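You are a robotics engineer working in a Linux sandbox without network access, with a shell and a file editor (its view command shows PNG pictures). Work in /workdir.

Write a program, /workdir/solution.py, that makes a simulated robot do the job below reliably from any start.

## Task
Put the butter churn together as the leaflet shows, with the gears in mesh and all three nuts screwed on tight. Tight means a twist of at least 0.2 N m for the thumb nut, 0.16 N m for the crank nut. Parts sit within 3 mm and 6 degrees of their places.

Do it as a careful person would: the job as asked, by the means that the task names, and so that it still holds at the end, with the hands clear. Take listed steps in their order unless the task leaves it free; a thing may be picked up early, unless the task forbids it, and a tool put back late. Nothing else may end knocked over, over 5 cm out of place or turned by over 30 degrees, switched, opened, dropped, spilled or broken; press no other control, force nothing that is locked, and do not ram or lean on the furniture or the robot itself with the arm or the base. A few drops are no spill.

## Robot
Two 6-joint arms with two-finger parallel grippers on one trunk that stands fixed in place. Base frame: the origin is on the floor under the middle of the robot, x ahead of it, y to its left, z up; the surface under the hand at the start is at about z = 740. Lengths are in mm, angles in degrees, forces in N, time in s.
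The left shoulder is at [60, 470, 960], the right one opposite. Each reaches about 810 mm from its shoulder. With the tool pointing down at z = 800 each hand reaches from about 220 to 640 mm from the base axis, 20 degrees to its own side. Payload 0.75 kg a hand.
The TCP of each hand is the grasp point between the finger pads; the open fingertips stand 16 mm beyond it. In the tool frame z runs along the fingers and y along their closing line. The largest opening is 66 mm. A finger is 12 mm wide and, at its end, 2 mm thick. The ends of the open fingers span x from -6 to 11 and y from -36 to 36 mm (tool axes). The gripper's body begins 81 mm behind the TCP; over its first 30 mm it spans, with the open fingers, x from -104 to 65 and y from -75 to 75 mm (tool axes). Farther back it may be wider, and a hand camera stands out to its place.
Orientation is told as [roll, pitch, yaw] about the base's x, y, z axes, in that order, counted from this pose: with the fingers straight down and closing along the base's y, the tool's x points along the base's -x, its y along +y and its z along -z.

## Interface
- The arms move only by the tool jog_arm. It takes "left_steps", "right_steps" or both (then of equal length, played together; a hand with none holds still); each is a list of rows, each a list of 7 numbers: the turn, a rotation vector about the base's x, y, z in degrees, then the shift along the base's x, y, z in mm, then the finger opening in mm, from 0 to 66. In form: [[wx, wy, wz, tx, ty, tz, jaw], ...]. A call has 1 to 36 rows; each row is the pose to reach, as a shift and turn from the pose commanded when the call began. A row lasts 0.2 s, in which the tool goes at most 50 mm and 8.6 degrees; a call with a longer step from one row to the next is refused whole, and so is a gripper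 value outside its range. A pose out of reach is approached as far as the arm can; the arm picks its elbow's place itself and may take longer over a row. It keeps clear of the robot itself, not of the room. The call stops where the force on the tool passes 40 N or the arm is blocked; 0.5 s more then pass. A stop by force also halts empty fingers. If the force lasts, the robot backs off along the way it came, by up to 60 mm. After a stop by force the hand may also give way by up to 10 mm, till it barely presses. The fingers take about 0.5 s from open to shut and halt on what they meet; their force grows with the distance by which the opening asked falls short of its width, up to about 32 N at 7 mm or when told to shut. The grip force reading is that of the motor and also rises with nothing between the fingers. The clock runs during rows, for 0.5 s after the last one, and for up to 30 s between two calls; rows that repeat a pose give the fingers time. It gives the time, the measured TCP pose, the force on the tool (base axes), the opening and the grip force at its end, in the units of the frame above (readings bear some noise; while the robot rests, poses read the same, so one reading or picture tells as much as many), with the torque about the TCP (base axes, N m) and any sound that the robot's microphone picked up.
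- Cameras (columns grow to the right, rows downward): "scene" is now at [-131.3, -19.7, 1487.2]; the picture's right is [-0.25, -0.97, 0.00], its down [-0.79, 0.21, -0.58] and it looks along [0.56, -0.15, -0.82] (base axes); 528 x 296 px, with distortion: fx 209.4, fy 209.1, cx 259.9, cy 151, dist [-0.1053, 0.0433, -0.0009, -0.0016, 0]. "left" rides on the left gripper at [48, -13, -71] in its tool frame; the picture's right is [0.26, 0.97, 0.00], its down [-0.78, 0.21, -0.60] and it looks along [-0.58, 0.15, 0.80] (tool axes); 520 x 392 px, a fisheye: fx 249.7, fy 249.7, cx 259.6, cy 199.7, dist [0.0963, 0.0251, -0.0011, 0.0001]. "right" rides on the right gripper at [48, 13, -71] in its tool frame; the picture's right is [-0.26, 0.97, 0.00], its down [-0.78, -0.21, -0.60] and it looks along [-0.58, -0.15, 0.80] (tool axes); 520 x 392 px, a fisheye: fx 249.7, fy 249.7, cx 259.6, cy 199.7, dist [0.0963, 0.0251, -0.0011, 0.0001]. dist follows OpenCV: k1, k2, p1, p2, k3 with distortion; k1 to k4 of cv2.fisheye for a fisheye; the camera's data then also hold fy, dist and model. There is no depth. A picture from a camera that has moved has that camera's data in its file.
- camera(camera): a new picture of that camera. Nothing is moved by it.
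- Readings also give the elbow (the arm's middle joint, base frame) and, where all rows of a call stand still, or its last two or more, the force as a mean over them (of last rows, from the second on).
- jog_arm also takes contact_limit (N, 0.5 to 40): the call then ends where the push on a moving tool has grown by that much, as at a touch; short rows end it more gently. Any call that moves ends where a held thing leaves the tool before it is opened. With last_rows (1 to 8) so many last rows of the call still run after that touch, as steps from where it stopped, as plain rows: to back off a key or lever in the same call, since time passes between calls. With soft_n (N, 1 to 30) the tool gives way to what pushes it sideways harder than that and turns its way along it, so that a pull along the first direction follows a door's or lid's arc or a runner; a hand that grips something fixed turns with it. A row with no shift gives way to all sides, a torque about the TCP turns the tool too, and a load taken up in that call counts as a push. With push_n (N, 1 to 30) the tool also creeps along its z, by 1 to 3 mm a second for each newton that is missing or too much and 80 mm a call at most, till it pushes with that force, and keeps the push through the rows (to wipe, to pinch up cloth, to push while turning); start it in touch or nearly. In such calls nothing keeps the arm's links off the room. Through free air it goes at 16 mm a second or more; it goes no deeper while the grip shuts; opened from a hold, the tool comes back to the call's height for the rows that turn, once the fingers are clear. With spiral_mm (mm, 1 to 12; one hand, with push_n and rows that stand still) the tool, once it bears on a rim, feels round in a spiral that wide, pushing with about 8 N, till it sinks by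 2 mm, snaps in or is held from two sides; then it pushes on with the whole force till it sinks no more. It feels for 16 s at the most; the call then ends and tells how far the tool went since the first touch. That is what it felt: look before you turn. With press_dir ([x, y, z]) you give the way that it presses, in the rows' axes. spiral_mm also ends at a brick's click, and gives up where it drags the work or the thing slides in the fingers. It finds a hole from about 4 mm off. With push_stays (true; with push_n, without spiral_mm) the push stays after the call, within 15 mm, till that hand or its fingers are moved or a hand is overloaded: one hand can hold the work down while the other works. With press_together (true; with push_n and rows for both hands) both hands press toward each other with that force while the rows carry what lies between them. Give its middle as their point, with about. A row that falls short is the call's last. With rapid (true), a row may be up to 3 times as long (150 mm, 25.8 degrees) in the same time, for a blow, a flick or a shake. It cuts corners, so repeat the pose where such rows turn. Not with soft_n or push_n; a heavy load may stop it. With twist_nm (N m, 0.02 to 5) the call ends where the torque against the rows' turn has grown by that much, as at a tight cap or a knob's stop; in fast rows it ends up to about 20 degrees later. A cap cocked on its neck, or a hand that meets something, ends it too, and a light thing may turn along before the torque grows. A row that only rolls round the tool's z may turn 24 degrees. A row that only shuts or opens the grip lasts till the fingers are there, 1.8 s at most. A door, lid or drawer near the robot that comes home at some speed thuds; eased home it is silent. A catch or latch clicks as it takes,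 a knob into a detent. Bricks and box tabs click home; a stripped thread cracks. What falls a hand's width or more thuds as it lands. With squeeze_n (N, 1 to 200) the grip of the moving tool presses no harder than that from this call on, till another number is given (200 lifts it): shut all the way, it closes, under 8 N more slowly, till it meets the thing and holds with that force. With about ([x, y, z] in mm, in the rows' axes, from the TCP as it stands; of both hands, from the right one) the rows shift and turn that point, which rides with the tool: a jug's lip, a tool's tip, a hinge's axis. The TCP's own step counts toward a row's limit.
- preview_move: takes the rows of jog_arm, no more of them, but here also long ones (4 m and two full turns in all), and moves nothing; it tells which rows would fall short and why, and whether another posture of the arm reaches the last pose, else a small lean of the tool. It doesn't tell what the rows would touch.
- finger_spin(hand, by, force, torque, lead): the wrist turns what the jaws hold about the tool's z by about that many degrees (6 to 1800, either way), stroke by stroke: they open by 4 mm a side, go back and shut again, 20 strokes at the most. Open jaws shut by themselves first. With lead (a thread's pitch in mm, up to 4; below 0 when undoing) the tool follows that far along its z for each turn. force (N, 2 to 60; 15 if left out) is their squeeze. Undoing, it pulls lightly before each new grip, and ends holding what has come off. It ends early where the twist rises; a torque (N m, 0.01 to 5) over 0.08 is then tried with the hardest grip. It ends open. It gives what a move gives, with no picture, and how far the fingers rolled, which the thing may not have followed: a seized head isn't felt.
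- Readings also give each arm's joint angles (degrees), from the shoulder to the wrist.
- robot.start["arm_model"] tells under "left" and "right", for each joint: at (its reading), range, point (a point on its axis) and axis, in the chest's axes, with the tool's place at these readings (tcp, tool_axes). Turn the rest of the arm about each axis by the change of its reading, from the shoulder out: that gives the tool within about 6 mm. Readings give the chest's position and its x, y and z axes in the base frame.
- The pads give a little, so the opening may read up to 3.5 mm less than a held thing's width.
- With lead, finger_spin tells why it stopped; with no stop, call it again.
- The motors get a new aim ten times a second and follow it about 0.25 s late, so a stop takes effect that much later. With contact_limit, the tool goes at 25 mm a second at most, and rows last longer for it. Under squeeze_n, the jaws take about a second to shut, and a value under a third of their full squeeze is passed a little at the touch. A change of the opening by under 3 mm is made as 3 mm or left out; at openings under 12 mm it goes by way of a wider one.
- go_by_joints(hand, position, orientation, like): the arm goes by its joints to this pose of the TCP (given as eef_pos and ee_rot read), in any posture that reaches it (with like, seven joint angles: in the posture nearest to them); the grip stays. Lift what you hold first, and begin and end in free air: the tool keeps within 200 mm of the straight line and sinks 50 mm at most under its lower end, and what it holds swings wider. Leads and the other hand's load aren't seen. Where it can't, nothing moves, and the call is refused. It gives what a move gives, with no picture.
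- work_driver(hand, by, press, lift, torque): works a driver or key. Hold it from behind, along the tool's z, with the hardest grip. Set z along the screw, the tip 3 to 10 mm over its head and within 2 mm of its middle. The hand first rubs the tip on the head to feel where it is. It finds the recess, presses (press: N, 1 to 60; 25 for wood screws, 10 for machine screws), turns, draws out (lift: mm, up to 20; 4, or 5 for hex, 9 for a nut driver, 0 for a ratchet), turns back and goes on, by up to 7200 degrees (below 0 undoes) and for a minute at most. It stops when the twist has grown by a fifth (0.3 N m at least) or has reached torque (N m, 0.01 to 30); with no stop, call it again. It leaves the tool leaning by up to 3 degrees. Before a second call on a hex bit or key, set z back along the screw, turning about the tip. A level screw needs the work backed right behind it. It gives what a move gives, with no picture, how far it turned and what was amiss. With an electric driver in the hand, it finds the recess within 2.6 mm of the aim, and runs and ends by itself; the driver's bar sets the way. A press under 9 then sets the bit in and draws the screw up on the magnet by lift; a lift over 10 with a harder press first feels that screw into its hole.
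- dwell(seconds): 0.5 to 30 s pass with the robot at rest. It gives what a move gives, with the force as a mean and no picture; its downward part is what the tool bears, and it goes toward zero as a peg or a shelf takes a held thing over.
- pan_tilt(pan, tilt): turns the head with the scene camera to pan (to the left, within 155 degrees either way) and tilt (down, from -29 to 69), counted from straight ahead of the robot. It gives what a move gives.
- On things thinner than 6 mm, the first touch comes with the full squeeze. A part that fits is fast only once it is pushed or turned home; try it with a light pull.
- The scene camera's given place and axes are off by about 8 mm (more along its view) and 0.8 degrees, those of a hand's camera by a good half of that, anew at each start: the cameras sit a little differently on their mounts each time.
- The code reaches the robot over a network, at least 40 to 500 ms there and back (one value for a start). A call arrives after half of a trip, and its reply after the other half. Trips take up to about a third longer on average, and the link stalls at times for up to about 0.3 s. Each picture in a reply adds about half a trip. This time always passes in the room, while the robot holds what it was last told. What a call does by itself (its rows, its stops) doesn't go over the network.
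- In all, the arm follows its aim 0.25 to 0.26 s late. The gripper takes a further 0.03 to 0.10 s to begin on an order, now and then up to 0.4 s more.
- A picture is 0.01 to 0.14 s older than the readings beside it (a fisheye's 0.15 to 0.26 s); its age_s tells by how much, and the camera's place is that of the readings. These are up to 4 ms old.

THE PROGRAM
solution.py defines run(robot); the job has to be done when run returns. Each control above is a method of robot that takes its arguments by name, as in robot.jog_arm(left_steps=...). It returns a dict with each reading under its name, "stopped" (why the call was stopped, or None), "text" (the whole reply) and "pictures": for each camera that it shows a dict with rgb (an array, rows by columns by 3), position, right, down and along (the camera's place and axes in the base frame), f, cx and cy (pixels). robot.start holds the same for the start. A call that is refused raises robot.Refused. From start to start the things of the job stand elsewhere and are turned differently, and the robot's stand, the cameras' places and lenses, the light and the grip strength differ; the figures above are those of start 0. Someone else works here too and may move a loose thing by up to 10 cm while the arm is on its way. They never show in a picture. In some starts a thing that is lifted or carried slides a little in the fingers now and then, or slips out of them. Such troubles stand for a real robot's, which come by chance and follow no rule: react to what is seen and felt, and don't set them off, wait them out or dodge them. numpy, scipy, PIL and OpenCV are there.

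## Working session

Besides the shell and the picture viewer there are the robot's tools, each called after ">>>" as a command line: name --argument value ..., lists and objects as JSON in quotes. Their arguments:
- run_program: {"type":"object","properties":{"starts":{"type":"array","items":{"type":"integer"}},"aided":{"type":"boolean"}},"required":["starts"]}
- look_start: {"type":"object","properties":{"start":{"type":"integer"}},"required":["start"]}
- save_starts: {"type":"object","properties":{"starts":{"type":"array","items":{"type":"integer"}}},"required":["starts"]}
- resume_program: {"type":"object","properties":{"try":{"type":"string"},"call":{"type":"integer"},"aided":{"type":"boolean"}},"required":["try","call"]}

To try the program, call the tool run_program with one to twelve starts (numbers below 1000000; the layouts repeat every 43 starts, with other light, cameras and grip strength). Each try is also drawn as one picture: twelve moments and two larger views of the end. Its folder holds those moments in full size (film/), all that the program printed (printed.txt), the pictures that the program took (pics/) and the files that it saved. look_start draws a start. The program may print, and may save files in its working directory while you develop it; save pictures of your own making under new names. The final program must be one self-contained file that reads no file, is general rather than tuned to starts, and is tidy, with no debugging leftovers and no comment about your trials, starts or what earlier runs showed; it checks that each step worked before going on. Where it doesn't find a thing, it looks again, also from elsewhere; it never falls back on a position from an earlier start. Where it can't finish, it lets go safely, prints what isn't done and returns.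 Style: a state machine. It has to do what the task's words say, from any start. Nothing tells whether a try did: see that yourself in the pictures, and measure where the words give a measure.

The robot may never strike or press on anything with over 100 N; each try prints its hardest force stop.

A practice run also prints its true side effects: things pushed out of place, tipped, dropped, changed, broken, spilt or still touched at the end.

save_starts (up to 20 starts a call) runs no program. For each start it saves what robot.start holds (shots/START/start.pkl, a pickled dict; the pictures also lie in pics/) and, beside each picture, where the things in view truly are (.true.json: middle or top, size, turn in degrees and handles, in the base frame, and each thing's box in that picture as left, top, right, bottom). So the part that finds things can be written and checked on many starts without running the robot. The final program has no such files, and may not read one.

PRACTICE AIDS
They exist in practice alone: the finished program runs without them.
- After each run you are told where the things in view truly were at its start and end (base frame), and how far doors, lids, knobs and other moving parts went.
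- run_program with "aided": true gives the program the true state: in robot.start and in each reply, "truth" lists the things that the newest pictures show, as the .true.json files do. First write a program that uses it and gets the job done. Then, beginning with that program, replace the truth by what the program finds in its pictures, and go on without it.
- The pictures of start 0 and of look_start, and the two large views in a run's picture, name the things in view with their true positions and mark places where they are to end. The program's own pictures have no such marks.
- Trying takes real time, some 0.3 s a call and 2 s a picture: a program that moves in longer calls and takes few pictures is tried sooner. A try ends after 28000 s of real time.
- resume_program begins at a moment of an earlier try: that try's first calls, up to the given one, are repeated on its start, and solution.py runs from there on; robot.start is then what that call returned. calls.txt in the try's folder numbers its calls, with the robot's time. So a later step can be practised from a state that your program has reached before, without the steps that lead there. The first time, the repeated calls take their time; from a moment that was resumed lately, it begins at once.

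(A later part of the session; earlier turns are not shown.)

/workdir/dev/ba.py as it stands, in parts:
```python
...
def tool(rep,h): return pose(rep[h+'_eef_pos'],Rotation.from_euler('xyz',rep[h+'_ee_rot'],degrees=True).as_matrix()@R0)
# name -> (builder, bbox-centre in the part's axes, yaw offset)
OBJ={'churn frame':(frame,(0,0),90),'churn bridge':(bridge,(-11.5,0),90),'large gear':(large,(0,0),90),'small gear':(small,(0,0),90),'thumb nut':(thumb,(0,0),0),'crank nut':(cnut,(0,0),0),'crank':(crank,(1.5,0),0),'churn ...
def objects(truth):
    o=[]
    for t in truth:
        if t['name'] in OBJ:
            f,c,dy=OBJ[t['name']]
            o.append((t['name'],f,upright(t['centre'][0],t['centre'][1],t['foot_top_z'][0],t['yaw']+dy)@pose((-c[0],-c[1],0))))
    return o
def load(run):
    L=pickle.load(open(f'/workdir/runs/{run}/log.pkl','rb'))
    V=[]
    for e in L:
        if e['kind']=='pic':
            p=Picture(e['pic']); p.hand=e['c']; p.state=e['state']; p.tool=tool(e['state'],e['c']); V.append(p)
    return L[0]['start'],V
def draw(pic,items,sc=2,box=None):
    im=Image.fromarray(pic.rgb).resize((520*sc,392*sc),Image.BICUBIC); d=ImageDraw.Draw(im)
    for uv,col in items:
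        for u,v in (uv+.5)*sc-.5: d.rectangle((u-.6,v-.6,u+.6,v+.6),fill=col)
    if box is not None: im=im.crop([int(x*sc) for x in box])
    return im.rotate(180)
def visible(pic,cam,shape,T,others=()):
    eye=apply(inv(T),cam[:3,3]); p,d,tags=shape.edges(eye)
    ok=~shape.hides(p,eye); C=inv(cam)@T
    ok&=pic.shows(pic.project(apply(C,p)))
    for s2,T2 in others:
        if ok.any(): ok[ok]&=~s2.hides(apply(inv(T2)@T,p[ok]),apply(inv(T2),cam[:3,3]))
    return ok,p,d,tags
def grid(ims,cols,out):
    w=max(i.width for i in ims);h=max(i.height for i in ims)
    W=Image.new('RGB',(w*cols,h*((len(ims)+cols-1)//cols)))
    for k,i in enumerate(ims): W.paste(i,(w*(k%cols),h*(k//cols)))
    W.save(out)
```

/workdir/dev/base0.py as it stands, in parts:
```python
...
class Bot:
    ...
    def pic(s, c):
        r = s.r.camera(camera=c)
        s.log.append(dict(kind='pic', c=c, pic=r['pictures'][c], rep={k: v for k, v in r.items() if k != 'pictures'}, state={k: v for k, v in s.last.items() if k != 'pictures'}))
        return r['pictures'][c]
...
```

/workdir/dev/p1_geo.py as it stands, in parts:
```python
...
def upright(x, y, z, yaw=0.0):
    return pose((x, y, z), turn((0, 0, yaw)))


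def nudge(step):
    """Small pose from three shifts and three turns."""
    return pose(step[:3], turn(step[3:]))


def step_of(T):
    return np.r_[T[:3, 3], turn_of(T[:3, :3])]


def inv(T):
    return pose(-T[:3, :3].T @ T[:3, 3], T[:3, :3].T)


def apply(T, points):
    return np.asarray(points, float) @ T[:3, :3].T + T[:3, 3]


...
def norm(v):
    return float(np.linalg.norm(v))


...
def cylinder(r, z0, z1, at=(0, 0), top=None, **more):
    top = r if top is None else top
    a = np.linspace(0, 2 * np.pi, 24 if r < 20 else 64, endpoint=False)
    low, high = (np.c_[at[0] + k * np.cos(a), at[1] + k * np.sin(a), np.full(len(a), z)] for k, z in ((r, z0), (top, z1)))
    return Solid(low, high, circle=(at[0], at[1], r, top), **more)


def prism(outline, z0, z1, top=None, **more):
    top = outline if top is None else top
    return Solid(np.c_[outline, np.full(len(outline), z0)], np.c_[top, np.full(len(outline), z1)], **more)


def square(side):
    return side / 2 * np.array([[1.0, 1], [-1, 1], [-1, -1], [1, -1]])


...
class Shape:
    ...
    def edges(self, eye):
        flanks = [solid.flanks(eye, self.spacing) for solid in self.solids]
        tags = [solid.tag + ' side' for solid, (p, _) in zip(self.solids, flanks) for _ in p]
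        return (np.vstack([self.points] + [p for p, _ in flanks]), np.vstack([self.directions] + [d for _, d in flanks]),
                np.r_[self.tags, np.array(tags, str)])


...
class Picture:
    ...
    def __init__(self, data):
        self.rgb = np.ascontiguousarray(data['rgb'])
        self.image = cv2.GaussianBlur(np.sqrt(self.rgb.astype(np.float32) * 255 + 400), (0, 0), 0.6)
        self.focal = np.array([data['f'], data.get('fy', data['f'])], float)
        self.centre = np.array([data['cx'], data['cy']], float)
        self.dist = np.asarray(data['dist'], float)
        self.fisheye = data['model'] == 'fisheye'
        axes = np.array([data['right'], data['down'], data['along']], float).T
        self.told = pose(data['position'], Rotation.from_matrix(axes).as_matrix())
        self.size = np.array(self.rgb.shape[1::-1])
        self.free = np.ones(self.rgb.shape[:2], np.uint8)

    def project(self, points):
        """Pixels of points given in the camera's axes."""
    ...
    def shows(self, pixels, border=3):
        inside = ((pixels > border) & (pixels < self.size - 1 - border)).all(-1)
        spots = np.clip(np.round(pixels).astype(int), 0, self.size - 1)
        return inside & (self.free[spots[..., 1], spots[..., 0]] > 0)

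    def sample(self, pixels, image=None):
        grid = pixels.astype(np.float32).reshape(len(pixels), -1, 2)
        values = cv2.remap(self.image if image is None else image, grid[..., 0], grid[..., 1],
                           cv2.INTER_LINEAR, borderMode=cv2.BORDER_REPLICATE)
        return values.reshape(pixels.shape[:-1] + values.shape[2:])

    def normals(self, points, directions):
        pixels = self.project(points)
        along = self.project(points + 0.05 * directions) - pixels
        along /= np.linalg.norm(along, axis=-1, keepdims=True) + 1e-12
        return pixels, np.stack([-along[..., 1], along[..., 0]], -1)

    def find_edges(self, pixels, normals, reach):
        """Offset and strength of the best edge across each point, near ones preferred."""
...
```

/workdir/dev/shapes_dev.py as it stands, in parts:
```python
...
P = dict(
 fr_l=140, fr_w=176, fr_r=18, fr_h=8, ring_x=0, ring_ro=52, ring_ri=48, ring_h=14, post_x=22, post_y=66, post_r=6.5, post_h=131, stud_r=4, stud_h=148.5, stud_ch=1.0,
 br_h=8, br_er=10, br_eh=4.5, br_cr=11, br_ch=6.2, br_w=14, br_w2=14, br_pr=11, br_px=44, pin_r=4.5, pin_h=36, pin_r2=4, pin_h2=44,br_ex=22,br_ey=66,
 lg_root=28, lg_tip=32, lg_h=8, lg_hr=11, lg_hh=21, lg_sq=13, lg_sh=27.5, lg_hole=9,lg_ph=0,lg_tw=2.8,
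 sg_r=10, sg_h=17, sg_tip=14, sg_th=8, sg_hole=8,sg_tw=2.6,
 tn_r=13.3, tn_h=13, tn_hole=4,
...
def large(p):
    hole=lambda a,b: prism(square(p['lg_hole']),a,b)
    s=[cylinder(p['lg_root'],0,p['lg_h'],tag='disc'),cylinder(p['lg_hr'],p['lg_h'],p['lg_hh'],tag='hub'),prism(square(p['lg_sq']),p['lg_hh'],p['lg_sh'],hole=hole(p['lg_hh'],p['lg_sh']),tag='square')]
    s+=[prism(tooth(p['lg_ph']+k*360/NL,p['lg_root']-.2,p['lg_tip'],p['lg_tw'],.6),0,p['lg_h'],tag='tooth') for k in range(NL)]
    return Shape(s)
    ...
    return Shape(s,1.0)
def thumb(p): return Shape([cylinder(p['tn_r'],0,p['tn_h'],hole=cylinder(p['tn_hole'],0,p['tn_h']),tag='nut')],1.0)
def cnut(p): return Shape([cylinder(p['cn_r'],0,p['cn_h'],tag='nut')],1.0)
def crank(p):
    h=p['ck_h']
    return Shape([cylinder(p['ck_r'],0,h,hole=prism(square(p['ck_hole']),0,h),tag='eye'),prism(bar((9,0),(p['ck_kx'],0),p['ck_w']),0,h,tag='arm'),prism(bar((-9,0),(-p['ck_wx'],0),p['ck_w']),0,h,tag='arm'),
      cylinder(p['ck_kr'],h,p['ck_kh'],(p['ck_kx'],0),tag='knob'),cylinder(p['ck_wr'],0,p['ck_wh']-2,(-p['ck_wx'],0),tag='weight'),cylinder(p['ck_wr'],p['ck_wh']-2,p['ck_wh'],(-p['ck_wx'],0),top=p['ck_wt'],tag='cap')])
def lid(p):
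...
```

View /workdir/pics/m.png

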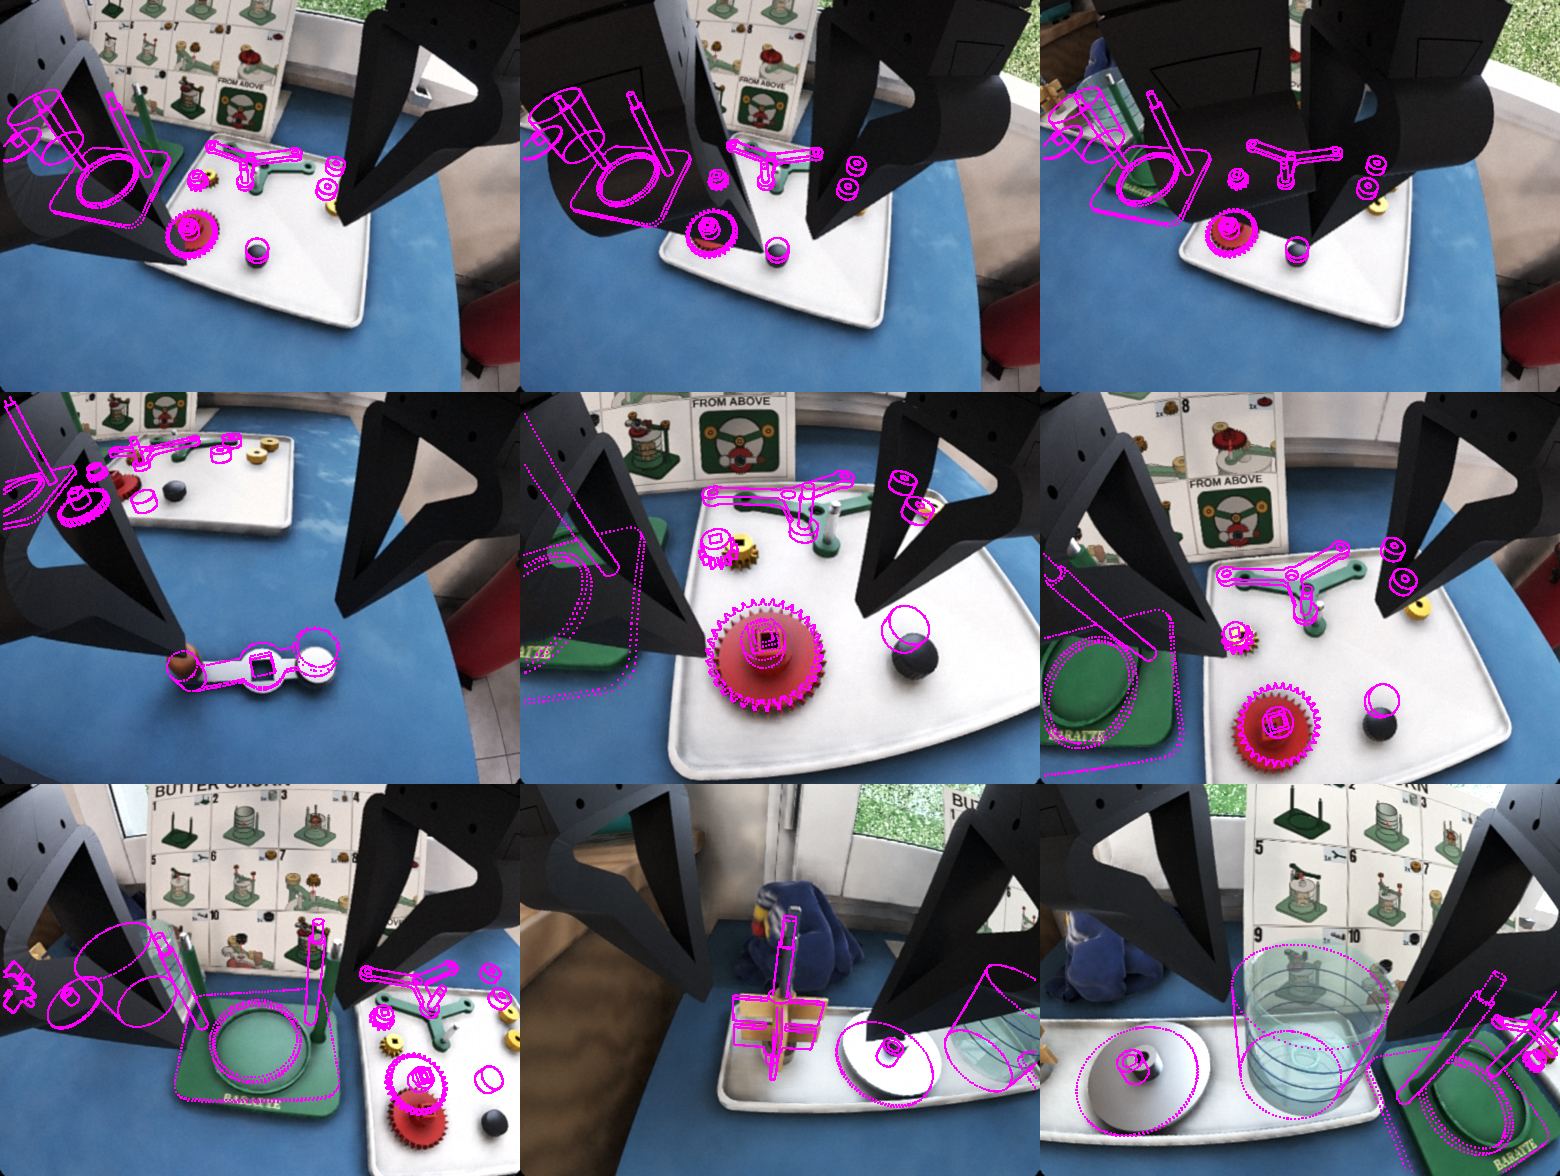

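```bash
cd /workdir; cat >> dev/ba.py <<'E'
def finger_masks(V):
    for h in ('left','right'):
        W=[p for p in V if p.hand==h and p.state[h+'_opening']>65]
        if not W: continue
        st=np.stack([p.rgb.max(2) for p in W]); m=(np.percentile(st,60,axis=0)<75).astype(np.uint8)
        m=cv2.morphologyEx(m,cv2.MORPH_OPEN,np.ones((3,3))); n,lab,stats,_=cv2.connectedComponentsWithStats(m)
        mask=np.zeros_like(m)
        for k in range(1,n):
            if stats[k,4]>3000: cv2.fillConvexPoly(mask,cv2.convexHull(np.argwhere(lab==k)[:,::-1].astype(np.int32)),1)
        mask=cv2.dilate(mask,np.ones((7,7)))
        for p in W: p.free=1-mask
def tensor(pic,s):
    g=cv2.GaussianBlur(pic.image,(0,0),0.7); gx=cv2.Sobel(g,-1,1,0)/8; gy=cv2.Sobel(g,-1,0,1)/8
    a,b,c=(gx*gx).sum(2),(gx*gy).sum(2),(gy*gy).sum(2); m=np.sqrt(a+c); w=1/((a+c)+16)
    t=np.dstack([(a-c)*w,2*b*w])
    return cv2.GaussianBlur(t,(0,0),s)
def world_pts(p,cam,O,S,skip=('churn jar',)):
    A,B=[],[]
    for n,f,T in O:
        if n in skip: continue
        ok,pts,d,tags=visible(p,cam,S[f],T); ok&=~np.char.startswith(tags,'tooth')|(np.arange(len(ok))%6==0)
        A.append(apply(T,pts[ok])); B.append(d[ok]@T[:3,:3].T)
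    return np.vstack(A),np.vstack(B)
def score(p,ten,cam,A,B):
    C=inv(cam); uv,n=p.normals(apply(C,A),B@C[:3,:3].T); t=p.sample(uv,ten)
    return ((t[:,0]*(n[:,0]**2-n[:,1]**2)+t[:,1]*2*n[:,0]*n[:,1])*p.shows(uv)).mean()
def cem(f,mu,sg,it=8,n=60,rng=np.random.default_rng(0)):
    for i in range(it):
        X=mu+sg*rng.standard_normal((n,len(mu))); X[0]=mu; v=np.array([f(x) for x in X]); e=X[np.argsort(-v)[:max(4,n//8)]]
        mu=e.mean(0); sg=0.6*sg+0.4*e.std(0)
    return mu,f(mu)
def coarse(V,O,S):
    for h in ('left','right'):
        W=[p for p in V if p.hand==h]
        D=[]
        for p in W:
            p.mount=inv(p.tool)@p.told
            A,B=world_pts(p,p.told,O,S); k=max(1,len(A)//400); D.append((p,A[::k],B[::k]))
        mu=np.zeros(6)
        for s,sg in ((6,4),(3,1.5)):
            E=[(p,tensor(p,s),A,B) for p,A,B in D[::3] if len(A)>100]
            mu,v=cem(lambda x:np.mean([score(p,t,p.tool@nudge(x)@p.mount,A,B) for p,t,A,B in E]),mu,np.ones(6)*sg)
        print(h,np.round(mu,1),v)
        for p in W:
            x=mu; A,B=world_pts(p,p.tool@nudge(x)@p.mount,O,S); k=max(1,len(A)//500); A,B=A[::k],B[::k]
            if len(A)>30:
              for s,sg in ((3,[3,3,3,1,1,1]),(1.2,[1,1,1,.4,.4,.4])):
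                t=tensor(p,s); x,v=cem(lambda x:score(p,t,p.tool@nudge(x)@p.mount,A,B),x,np.array(sg,float))
            p.cam=p.tool@nudge(x)@p.mount
E
cat > /tmp/a.py <<'E'
import sys; sys.path.insert(0,'/workdir/dev')
from ba import *
out=[]
for run in ('005_start0','005_start6'):
    st,V=load(run); O=objects(st['truth']); S={f:f(P) for _,f,_ in O}
    finger_masks(V); V=[p for p in V if p.state[p.hand+'_opening']>65]
    coarse(V,O,S); out.append((O,V))
pickle.dump(out,open('/workdir/dev/coarse.pkl','wb'))
O,V=out[0];ims=[]
for k in (2,11,14,21,25,31,38,42,46):
    p=V[k]; it=[]
    for n,f,T in O:
        ok,pts,d,tags=visible(p,p.cam,S[f],T); it.append((p.project(apply(inv(p.cam)@T,pts[ok])),'magenta'))
    ims.append(draw(p,it,1))
grid(ims,3,'/workdir/pics/m.png')
E
time python3 /tmp/a.py
```

```text
left [ 4.7 -1.7  1.  -2.2  0.6  0. ] 0.25023679459167486
right [-1.3  4.1 -6.1  1.5 -1.9 -8.5] 0.21873587986121898
left [ 1.2  2.7 -4.3  1.7  0.4 -2.2] 0.24145729055983312
right [ 4.6  5.9 -1.7  0.  -0.9 -2. ] 0.3213421487133837
real	1m5.867s
user	1m4.634s
sys	0m1.329s
```

View /workdir/pics/m.png

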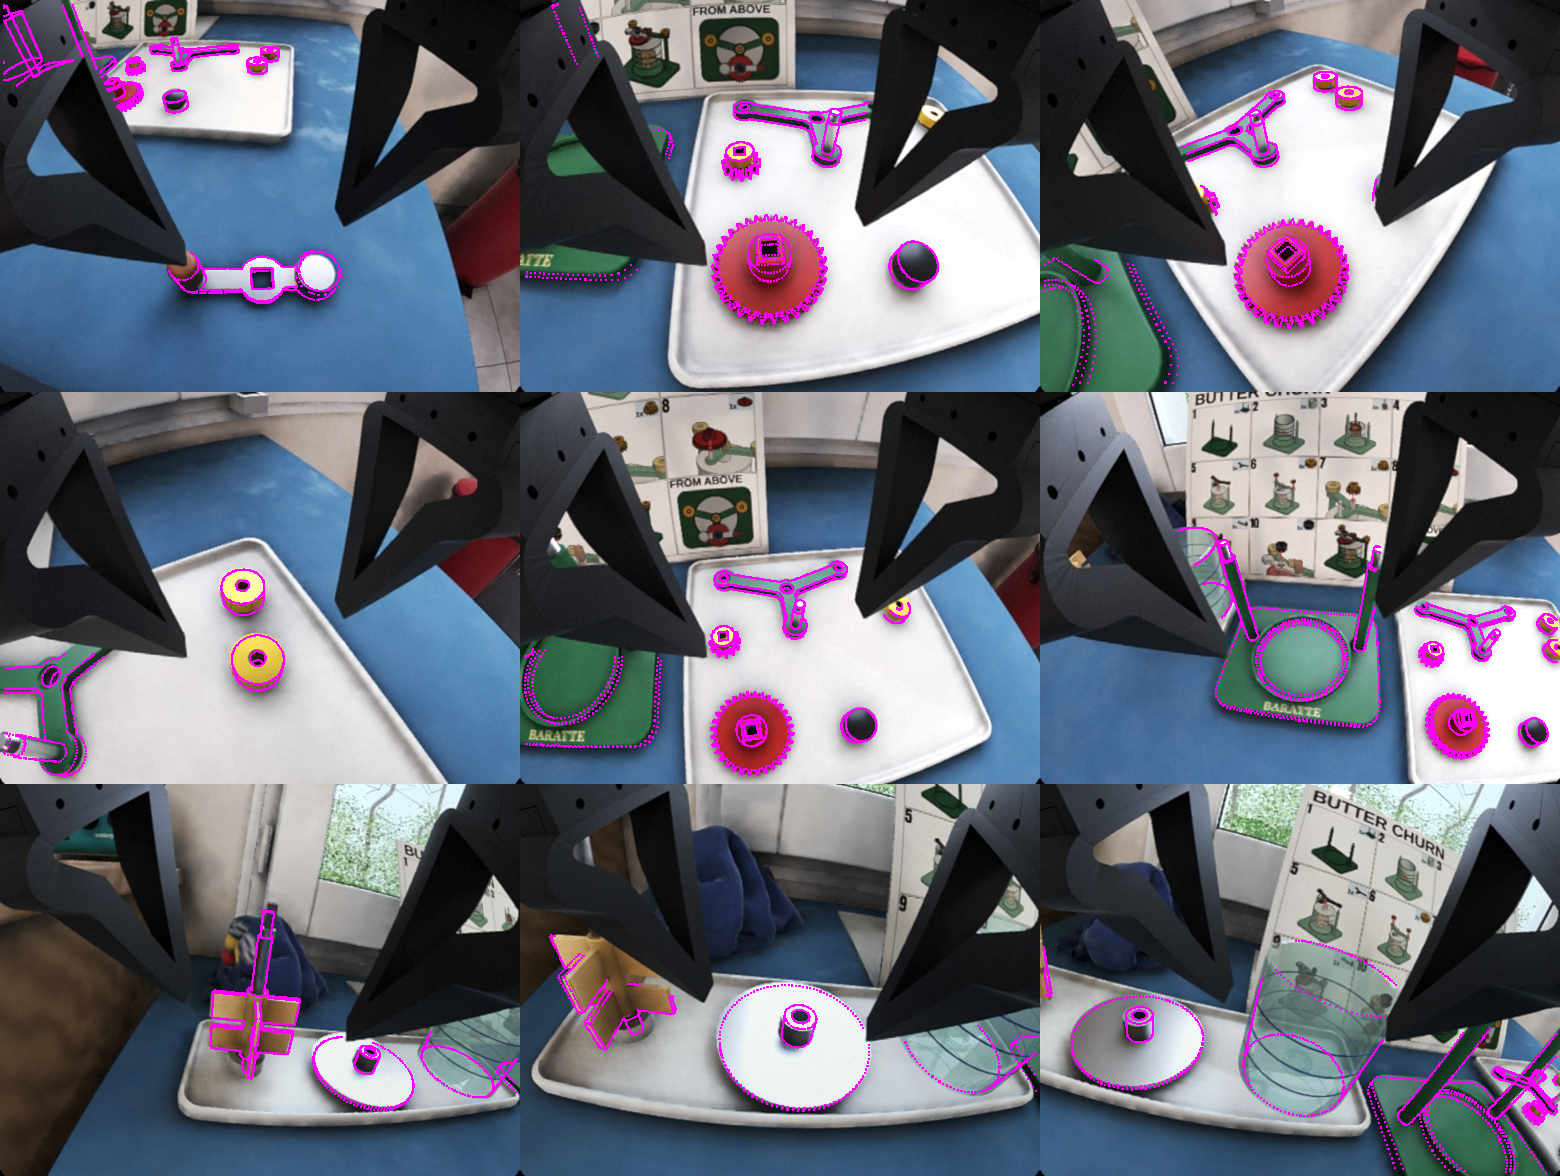

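```bash
cd /workdir; sed -i 's/self.image = cv2.GaussianBlur(np.sqrt(self.rgb.astype(np.float32) \* 255 + 400), (0, 0), 0.6)/self.image = cv2.GaussianBlur(self.rgb.astype(np.float32), (0, 0), 0.6)/' dev/p1_geo.py
cat >> dev/ba.py <<'E'
PRE={frame:('fr_','ring_','post_','stud_'),bridge:('br_','pin_'),large:('lg_',),small:('sg_',),thumb:('tn_',),cnut:('cn_',),crank:('ck_',),lid:('lid_',),jar:('jar_',),paddle:('pd_',)}
def adjust(data,P,P0,sig,reach,skip=('churn jar',),maxd=330):
    keys=[k for k in P if sig.get(k,2)>0]; ki={k:i for i,k in enumerate(keys)}; n=len(keys)+1
    S={f:f(P) for f in PRE}
    SP={k:f({**P,k:P[k]+1e-4}) for f in PRE for k in keys if k.startswith(PRE[f])}
    oi={};ci={}
    for r,(O,V) in enumerate(data):
        for j in range(len(O)): oi[r,j]=n;n+=3
        for j in range(len(V)): ci[r,j]=n;n+=6
    H=np.zeros((n,n));g=np.zeros(n); stats={}
    for k in keys: w=1/sig.get(k,2)**2; H[ki[k],ki[k]]+=w; g[ki[k]]+=w*(P0[k]-P[k])
    bi=len(keys); H[bi,bi]+=1; 
    for r,(O,V) in enumerate(data):
        for j,o in enumerate(O):
            if len(o)==3: O[j]=o=[o[0],o[1],o[2],o[2].copy()]
            e=step_of(inv(o[2])@o[3])[[0,1,5]]; w=1/np.array([.35,.35,.4])**2
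            if o[0]=='crank': w[0]=1/4
            ii=oi[r,j]+np.arange(3); H[ii,ii]+=w; g[ii]+=w*e
        for j,p in enumerate(V):
            ii=ci[r,j]+np.arange(6); H[ii,ii]+=[.05]*3+[.3]*3; p.count=0
            near=[o for o in O if norm(o[2][:3,3]-p.cam[:3,3])<maxd+100]
            for m,o in enumerate(O):
                name,f,T=o[:3]
                if name in skip or norm(T[:3,3]-p.cam[:3,3])>maxd: continue
                ok,pts,d,tags=visible(p,p.cam,S[f],T,[(S[q[1]],q[2]) for q in near if q is not o and q[0] in('churn frame','large gear','churn paddle')])
                if ok.sum()<5: continue
                C=inv(p.cam)@T; pc=apply(C,pts[ok]); uv,nn=p.normals(pc,d[ok]@C[:3,:3].T)
                off,st=p.find_edges(uv,nn,reach)
                lum=np.sign((p.sample(uv+(off[:,None]+1.2)*nn)-p.sample(uv+(off[:,None]-1.2)*nn)).sum(1))
                w=(st/(st+8))/(1+(off/(0.25*reach))**2)**2/0.6**2
                J=[lum];idx=[bi]; dd=lambda q:((p.project(q)-uv)*nn).sum(1)
                for a in range(6): J.append(dd(apply(inv(nudge(np.eye(6)[a]*1e-3)),pc))/1e-3); idx.append(ci[r,j]+a)
                for b,a in enumerate((0,1,5)): J.append(dd(apply(C@nudge(np.eye(6)[a]*1e-3),pts[ok]))/1e-3); idx.append(oi[r,m]+b)
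                eye=apply(inv(T),p.cam[:3,3])
                for k in keys:
                    if k.startswith(PRE[f]):
                        q=SP[k].edges(eye)[0]
                        if len(q)==len(pts): J.append(dd(apply(C,q[ok]))/1e-4); idx.append(ki[k])
                J=np.array(J).T; H[np.ix_(idx,idx)]+=J.T@(J*w[:,None]); g[idx]+=J.T@(w*off); p.count+=(w>0.5).sum()
                for t in set(tags[ok]): stats.setdefault(name+' '+t,[]).append(np.c_[off,st][tags[ok]==t])
    Cv=np.linalg.inv(H); x=Cv@g
    for k in keys: P[k]+=float(np.clip(x[ki[k]],-1.5,1.5))
    for r,(O,V) in enumerate(data):
        for j,o in enumerate(O): s=x[oi[r,j]:][:3]; o[2]=o[2]@upright(s[0],s[1],0,s[2])
        for j,p in enumerate(V): p.cam=p.cam@nudge(x[ci[r,j]:][:6]); p.sd=np.sqrt(np.diag(Cv)[ci[r,j]:][:6]); p.cov=Cv[ci[r,j]:,ci[r,j]:][:6,:6]
    a=np.vstack([np.vstack(v) for v in stats.values()]); print('reach',reach,'bias',round(x[bi],3),'mad',np.median(np.abs(a[a[:,1]>0,0])).round(3),flush=True)
    return stats
def closeups(data,P,spec,out,size=440,cols=4):
    ims=[]
    for r,name,rank in spec:
        O,V=data[r]; o=[o for o in O if o[0]==name][0]; s=o[1](P); c=[]
        for p in V:
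            ok,pts,d,tags=visible(p,p.cam,s,o[2]); uv=p.project(apply(inv(p.cam)@o[2],pts))
            if ok.sum()>10: c.append((-p.shows(uv).mean()**4/norm(p.cam[:3,3]-o[2][:3,3]),len(c),p,uv[ok]))
        _,_,p,uv=sorted(c)[rank]; m=(uv.min(0)+uv.max(0))/2; h=np.ptp(uv,axis=0).max()/2+5; sc=int(np.ceil(size/2/h))
        ims.append(draw(p,[(uv,'magenta' if name!='large gear' else 'cyan')],sc,(*(m-h),*(m+h))).resize((size,size),Image.LANCZOS))
    grid(ims,cols,out)
E
cat > /tmp/a.py <<'E'
import sys; sys.path.insert(0,'/workdir/dev')
from ba import *
data=pickle.load(open('/workdir/dev/coarse.pkl','rb'))
for O,V in data:
    for p in V: p.image=cv2.GaussianBlur(p.rgb.astype(np.float32),(0,0),0.6)
P0=dict(P); sig=dict(fr_l=.3,fr_w=.3,stud_h=.3,pin_h2=.3,lg_sh=.3,sg_h=.3,lid_r=.2,lid_hh=.3,pd_top=.2,pd_b=.2,stud_ch=0,lg_ph=3)
for k in P:
    if k.startswith('jar'): sig[k]=0
for reach in (4,4,3,3,2.5,2,2): stats=adjust(data,P,P0,sig,reach)
print({k:round(v,2) for k,v in P.items()})
pickle.dump((data,P),open('/workdir/dev/ba1.pkl','wb'))
closeups(data,P,[(0,'churn frame',0),(0,'churn bridge',0),(0,'large gear',0),(0,'large gear',2),(0,'small gear',0),(0,'small gear',2),(0,'thumb nut',1),(0,'crank nut',0),(0,'crank',0),(1,'crank',1),(0,'churn lid',1),(0,'churn paddle',1)],'/workdir/pics/m.png')
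E
time python3 /tmp/a.py
```

```text
reach 4 bias 0.004 mad 0.946
reach 4 bias -0.009 mad 0.783
reach 3 bias -0.018 mad 0.618
reach 3 bias -0.023 mad 0.558
reach 2.5 bias -0.027 mad 0.501
reach 2 bias -0.027 mad 0.453
reach 2 bias -0.028 mad 0.435
{'fr_l': 139.5, 'fr_w': 175.55, 'fr_r': 20.62, 'fr_h': 9.15, 'ring_x': -1.2, 'ring_ro': 51.67, 'ring_ri': 48.06, 'ring_h': 14.01, 'post_x': 22.14, 'post_y': 64.23, 'post_r': 6.2, 'post_h': 131.47, 'stud_r': 3.88, 'stud_h': 147.91, 'stud_ch': 1.0, 'br_h': 7.57, 'br_er': 11.88, 'br_eh': 5.36, 'br_cr': 13.06, 'br_ch': 7.43, 'br_w': 15.29, 'br_w2': 17.64, 'br_pr': 10.77, 'br_px': 42.54, 'pin_r': 4.0, 'pin_h': 36.83, 'pin_r2': 3.64, 'pin_h2': 43.77, 'br_ex': 21.95, 'br_ey': 63.96, 'lg_root': 27.88, 'lg_tip': 31.82, 'lg_h': 8.22, 'lg_hr': 11.64, 'lg_hh': 20.24, 'lg_sq': 13.32, 'lg_sh': 27.53, 'lg_hole': 8.76, 'lg_ph': 0.2, 'lg_tw': 2.83, 'sg_r': 9.63, 'sg_h': 16.6, 'sg_tip': 13.78, 'sg_th': 8.3, 'sg_hole': 7.2, 'sg_tw': 2.59, 'tn_r': 14.09, 'tn_h': 13.33, 'tn_hole': 4.03, 'cn_r': 13.11, 'cn_h': 13.76, 'ck_r': 14.97, 'ck_h': 5.35, 'ck_hole': 14.6, 'ck_w': 13.07, 'ck_kx': 45.9, 'ck_kr': 8.98, 'ck_kh': 30.64, 'ck_wx': 35.42, 'ck_wr': 15.0, 'ck_wh': 13.2, 'ck_wt': 13.0, 'lid_r': 51.91, 'lid_h': 11.15, 'lid_z': 10.98, 'lid_hr': 11.78, 'lid_hh': 27.76, 'lid_hole': 5.34, 'jar_r0': 46, 'jar_r1': 50, 'jar_h': 100, 'jar_za': 35, 'jar_zb': 55, 'jar_zc': 75, 'jar_ra': 47.5, 'jar_rb': 48.2, 'jar_rc': 49, 'pd_r': 4.88, 'pd_h': 121.04, 'pd_sq': 7.07, 'pd_top': 140.8, 'pd_b': 33.62, 'pd_t': 3.46, 'pd_z0': 20.61, 'pd_z1': 42.46, 'pd_z2': 50.77, 'pd_z3': 72.57, 'pd_wr': 7.79, 'pd_wz': 77.14, 'pd_wz0': 18.6}
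real	1m7.052s
user	1m6.687s
sys	0m1.356s
```

View /workdir/pics/m.png

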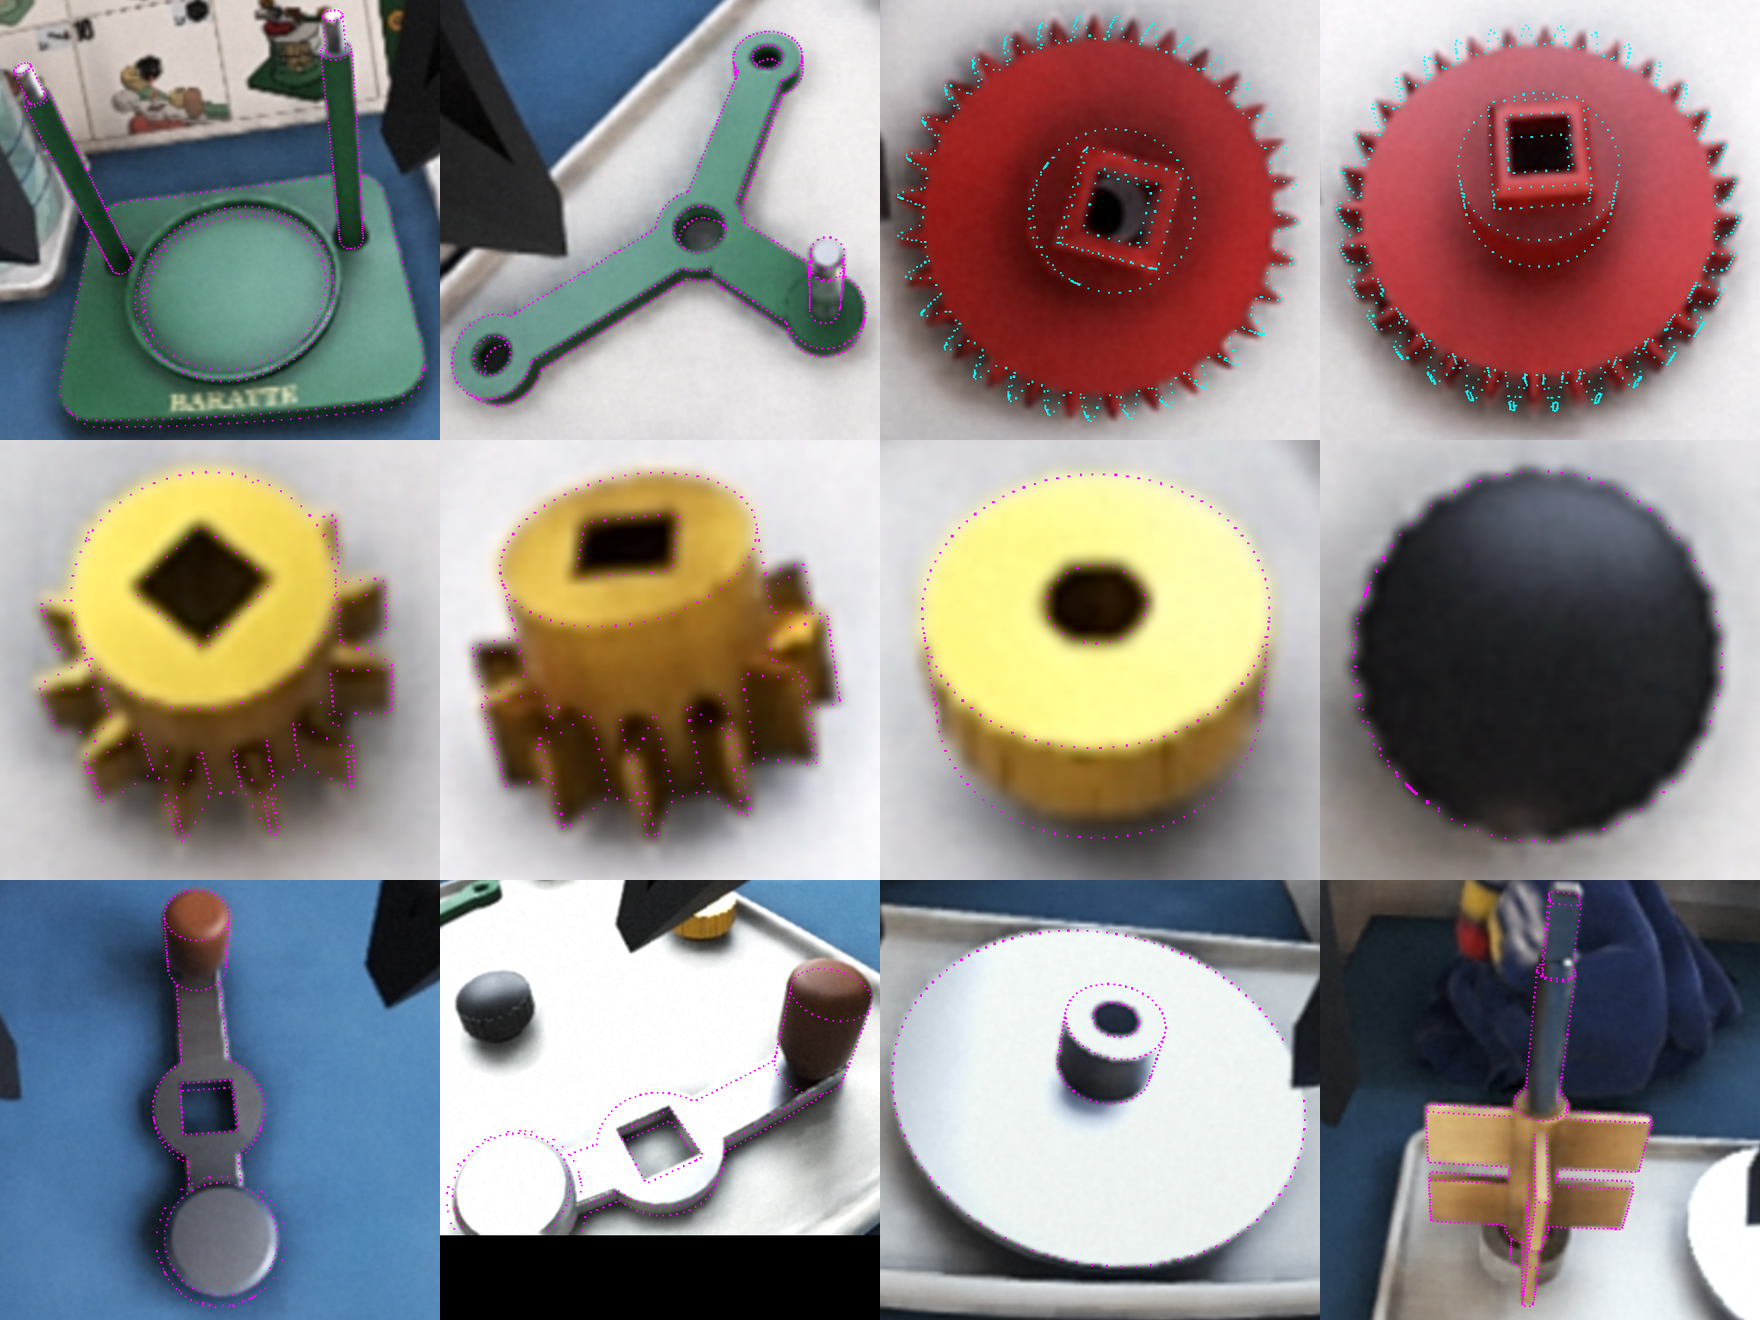

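```bash
cd /workdir; python3 - <<'E'
import re
s=open('dev/shapes_dev.py').read()
s=s.replace('NL=32','NL=30')
s=s.replace("cylinder(p['tn_r'],0,p['tn_h'],hole=cylinder(p['tn_hole'],0,p['tn_h']),tag='nut')","cylinder(p['tn_r'],p['tn_z'],p['tn_h'],hole=cylinder(p['tn_hole'],p['tn_z'],p['tn_h']),tag='nut')")
s=s.replace("[cylinder(p['cn_r'],0,p['cn_h'],tag='nut')]","[cylinder(p['cn_r'],p['cn_z'],p['cn_h'],tag='nut'),cylinder(p['cn_r'],p['cn_h'],p['cn_h2'],top=p['cn_r2'],tag='dome')]")
s=s.replace("cylinder(p['ck_kr'],h,p['ck_kh'],(p['ck_kx'],0),tag='knob')","cylinder(p['ck_kr0'],h,p['ck_kh'],(p['ck_kx'],0),top=p['ck_kr'],tag='knob')")
s=s.replace("prism(square(p['lg_sq']),p['lg_hh'],p['lg_sh'],hole=hole(p['lg_hh'],p['lg_sh']),tag='square')]","prism(square(p['lg_sq']),p['lg_hh'],p['lg_sh']-1,hole=hole(p['lg_hh'],p['lg_sh']-1),tag='square'),prism(square(p['lg_sq']),p['lg_sh']-1,p['lg_sh'],top=square(p['lg_sq2']),hole=hole(p['lg_sh']-1,p['lg_sh']),tag='bevel')]")
open('dev/shapes_dev.py','w').write(s)
E
cat > /tmp/a.py <<'E'
import sys; sys.path.insert(0,'/workdir/dev')
from ba import *
data,P=pickle.load(open('/workdir/dev/ba1.pkl','rb'))
P.update(fr_l=140,fr_w=176,fr_h=8,ring_x=0,ring_ro=54,ring_ri=50.5,ring_h=14,tn_r=13.5,tn_h=15,tn_z=4,cn_z=3,cn_h=14,cn_h2=16.5,cn_r2=9,cn_r=12.9,ck_kr0=8,ck_wr=14,ck_wt=12.5,ck_wh=15,ck_h=6,ck_kh=32,ck_kr=9,lid_r=51,lid_h=11,lid_z=8,lid_hh=27,lg_sq=14,lg_sq2=12,lg_ph=0,lg_hr=12,pd_top=141,pd_b=34,pd_z0=22,pd_z1=44,pd_z2=52,pd_z3=74,pd_wz=78,pd_h=122,sg_h=17)
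P0=dict(P); sig=dict(fr_l=.1,fr_w=.1,stud_h=.1,pin_h2=.1,lg_sh=.1,sg_h=.05,lid_r=.03,lid_hh=.05,pd_top=.05,pd_b=.05,stud_ch=0,lg_ph=3,tn_h=.05,lid_z=0,cn_h2=0,cn_r2=0,ck_kh=.5)
for k in P:
    if k.startswith('jar'): sig[k]=0
for reach in (3,3,2.5,2.5,2,2,2,2): stats=adjust(data,P,P0,sig,reach)
print({k:round(v,2) for k,v in P.items()})
pickle.dump((data,P),open('/workdir/dev/ba2.pkl','wb'))
closeups(data,P,[(0,'churn frame',0),(1,'churn frame',1),(0,'large gear',0),(0,'large gear',3),(0,'thumb nut',1),(0,'crank nut',2),(0,'crank',0),(0,'churn lid',0)],'/workdir/pics/m.png')
np.set_printoptions(suppress=True,linewidth=200,precision=1)
for O,V in data[:1]:
    for p in V:
        if p.sd[3:].max()<0.12: print(p.hand[0],step_of(inv(p.tool)@p.cam@inv(p.mount)),np.array(p.state[p.hand+'_joint angles'])[[0,1,3,4,5,6]].round())
E
time python3 /tmp/a.py
```

```text
reach 3 bias -0.024 mad 0.617
reach 3 bias -0.037 mad 0.517
reach 2.5 bias -0.044 mad 0.454
reach 2.5 bias -0.047 mad 0.435
reach 2 bias -0.045 mad 0.407
reach 2 bias -0.045 mad 0.402
reach 2 bias -0.044 mad 0.394
reach 2 bias -0.044 mad 0.389
{'fr_l': 139.71, 'fr_w': 175.89, 'fr_r': 20.73, 'fr_h': 9.78, 'ring_x': -0.66, 'ring_ro': 54.69, 'ring_ri': 50.87, 'ring_h': 14.9, 'post_x': 21.98, 'post_y': 64.4, 'post_r': 6.23, 'post_h': 132.48, 'stud_r': 3.86, 'stud_h': 148.07, 'stud_ch': 1.0, 'br_h': 7.68, 'br_er': 11.94, 'br_eh': 5.54, 'br_cr': 13.07, 'br_ch': 7.53, 'br_w': 15.32, 'br_w2': 17.74, 'br_pr': 10.78, 'br_px': 42.69, 'pin_r': 3.98, 'pin_h': 37.18, 'pin_r2': 3.45, 'pin_h2': 43.84, 'br_ex': 22.04, 'br_ey': 64.16, 'lg_root': 27.98, 'lg_tip': 32.22, 'lg_h': 8.54, 'lg_hr': 12.01, 'lg_hh': 20.72, 'lg_sq': 14.1, 'lg_sh': 27.47, 'lg_hole': 8.83, 'lg_ph': -0.22, 'lg_tw': 3.52, 'sg_r': 9.64, 'sg_h': 16.76, 'sg_tip': 13.85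, 'sg_th': 8.86, 'sg_hole': 7.22, 'sg_tw': 2.85, 'tn_r': 14.2, 'tn_h': 14.87, 'tn_hole': 4.07, 'cn_r': 13.12, 'cn_h': 14.33, 'ck_r': 14.98, 'ck_h': 5.51, 'ck_hole': 14.92, 'ck_w': 12.65, 'ck_kx': 46.04, 'ck_kr': 9.19, 'ck_kh': 31.58, 'ck_wx': 35.16, 'ck_wr': 13.86, 'ck_wh': 13.11, 'ck_wt': 12.63, 'lid_r': 51.17, 'lid_h': 10.37, 'lid_z': 8, 'lid_hr': 11.74, 'lid_hh': 26.94, 'lid_hole': 5.33, 'jar_r0': 46, 'jar_r1': 50, 'jar_h': 100, 'jar_za': 35, 'jar_zb': 55, 'jar_zc': 75, 'jar_ra': 47.5, 'jar_rb': 48.2, 'jar_rc': 49, 'pd_r': 4.87, 'pd_h': 120.31, 'pd_sq': 7.04, 'pd_top': 140.97, 'pd_b': 33.81, 'pd_t': 3.47, 'pd_z0': 18.4, 'pd_z1': 41.92, 'pd_z2': 48.88, 'pd_z3': 70.68, 'pd_wr': 7.78, 'pd_wz': 75.36, 'pd_wz0': 16.72, 'tn_z': 5.33, 'cn_z': 4.88, 'cn_h2': 16.5, 'cn_r2': 9, 'ck_kr0': 8.59, 'lg_sq2': 11.79}
r [-1.3  4.2 -4.2  1.9 -2.1 -9.6] [ 22.  27. 104.  -0.  50.  30.]
r [-3.5  1.6 -4.   3.8 -1.4 -7.7] [22. 42. 78. -0. 80. 11.]
r [ -5.7  12.3  -9.8  -1.2   2.1 -10.2] [ 22.  16. 133.  -1.   2.  21.]
r [  1.5   4.   -4.5  -0.3  -2.6 -10. ] [ 22.  23. 110.  -0.  43.  70.]
r [-1.8  4.4 -4.2  2.1 -2.2 -9.3] [31. 33. 91.  0. 57. 31.]
r [-4.7  2.5 -4.2  3.9 -1.2 -7. ] [31. 52. 59.  0. 90. 11.]
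r [  1.9  11.6  -5.2  -0.8  -0.7 -10.8] [ 31.  21. 123.  -0.   7.  21.]
r [ 1.5  4.9 -5.1 -0.2 -2.7 -9.7] [31. 30. 98. -0. 49. 70.]
r [-2.3  5.4 -4.2  2.5 -2.4 -8.5] [28. 48. 63. -0. 70. 30.]
r [  1.4  11.8  -4.9  -0.   -0.9 -10.9] [ 28.  32. 104.   1.  16.  20.]
r [ 1.1  5.7 -4.3 -0.1 -3.4 -9.1] [28. 44. 72. -0. 61. 70.]
r [-2.1  4.3 -3.9  2.5 -2.3 -8.3] [22. 44. 66.  0. 74. 31.]
r [  1.6  10.8  -5.2  -0.1  -1.  -10.8] [ 21.  22. 112.  -0.  17.  21.]
r [ 1.   5.9 -4.3  0.3 -3.6 -8.8] [22. 39. 72. -0. 66. 70.]
r [-0.4  5.2 -5.5  2.5 -2.4 -8.8] [ 8. 39. 80.  0. 61. 31.]
r [  2.3  12.2  -5.9  -0.7  -0.9 -10.9] [  8.  26. 116.  -1.  10.  21.]
r [-2.7  4.4 -4.1  2.6 -2.4 -8.3] [28. 31. 79. -0. 73. 31.]
r [  1.6   9.3  -4.8  -0.   -1.  -10.8] [ 27.   7. 126.   0.  18.  20.]
r [ 0.4  4.9 -4.   0.1 -3.6 -8.8] [29. 27. 83. -0. 67. 70.]
r [ -0.7   8.   -3.1   1.5  -1.4 -10.3] [44. 21. 92. -0. 43. 20.]
r [-0.2  7.  -2.5  1.4 -2.4 -9.5] [46. 22. 84. -0. 56. 40.]
r [ -2.3   9.2  -2.8   1.3  -0.5 -10.7] [ 42.  21. 100.  -0.  31.   1.]
r [-2.1  6.4 -2.9  2.6 -2.4 -8.4] [45. 34. 64. -0. 74. 30.]
r [  1.9   9.4  -2.6   0.7  -1.4 -10.5] [44. 25. 93.  0. 34. 35.]
r [  2.5  11.5  -2.7  -0.2  -0.9 -11.1] [ 44.  14. 112.  -0.  16.  20.]
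l [ 2.2  3.  -0.1 -2.6  1.6 -1.2] [23. 50. 49.  1. 81. -0.]
l [ 3.3  8.3  2.  -2.   0.7 -1.1] [36. 51. 37.  1. 83. 20.]
l [ 3.6  6.7  3.6 -1.5  1.4 -0.2] [35. 39. 66.  1. 57.  9.]
l [ 4.3  4.9  3.7 -0.8  1.7  0.3] [35. 29. 92.  3. 25. 17.]
l [ 2.5  7.4  2.8 -1.8  0.4  0. ] [36. 30. 78.  0. 46. 40.]
real	1m23.963s
user	1m24.190s
sys	0m0.958s
```

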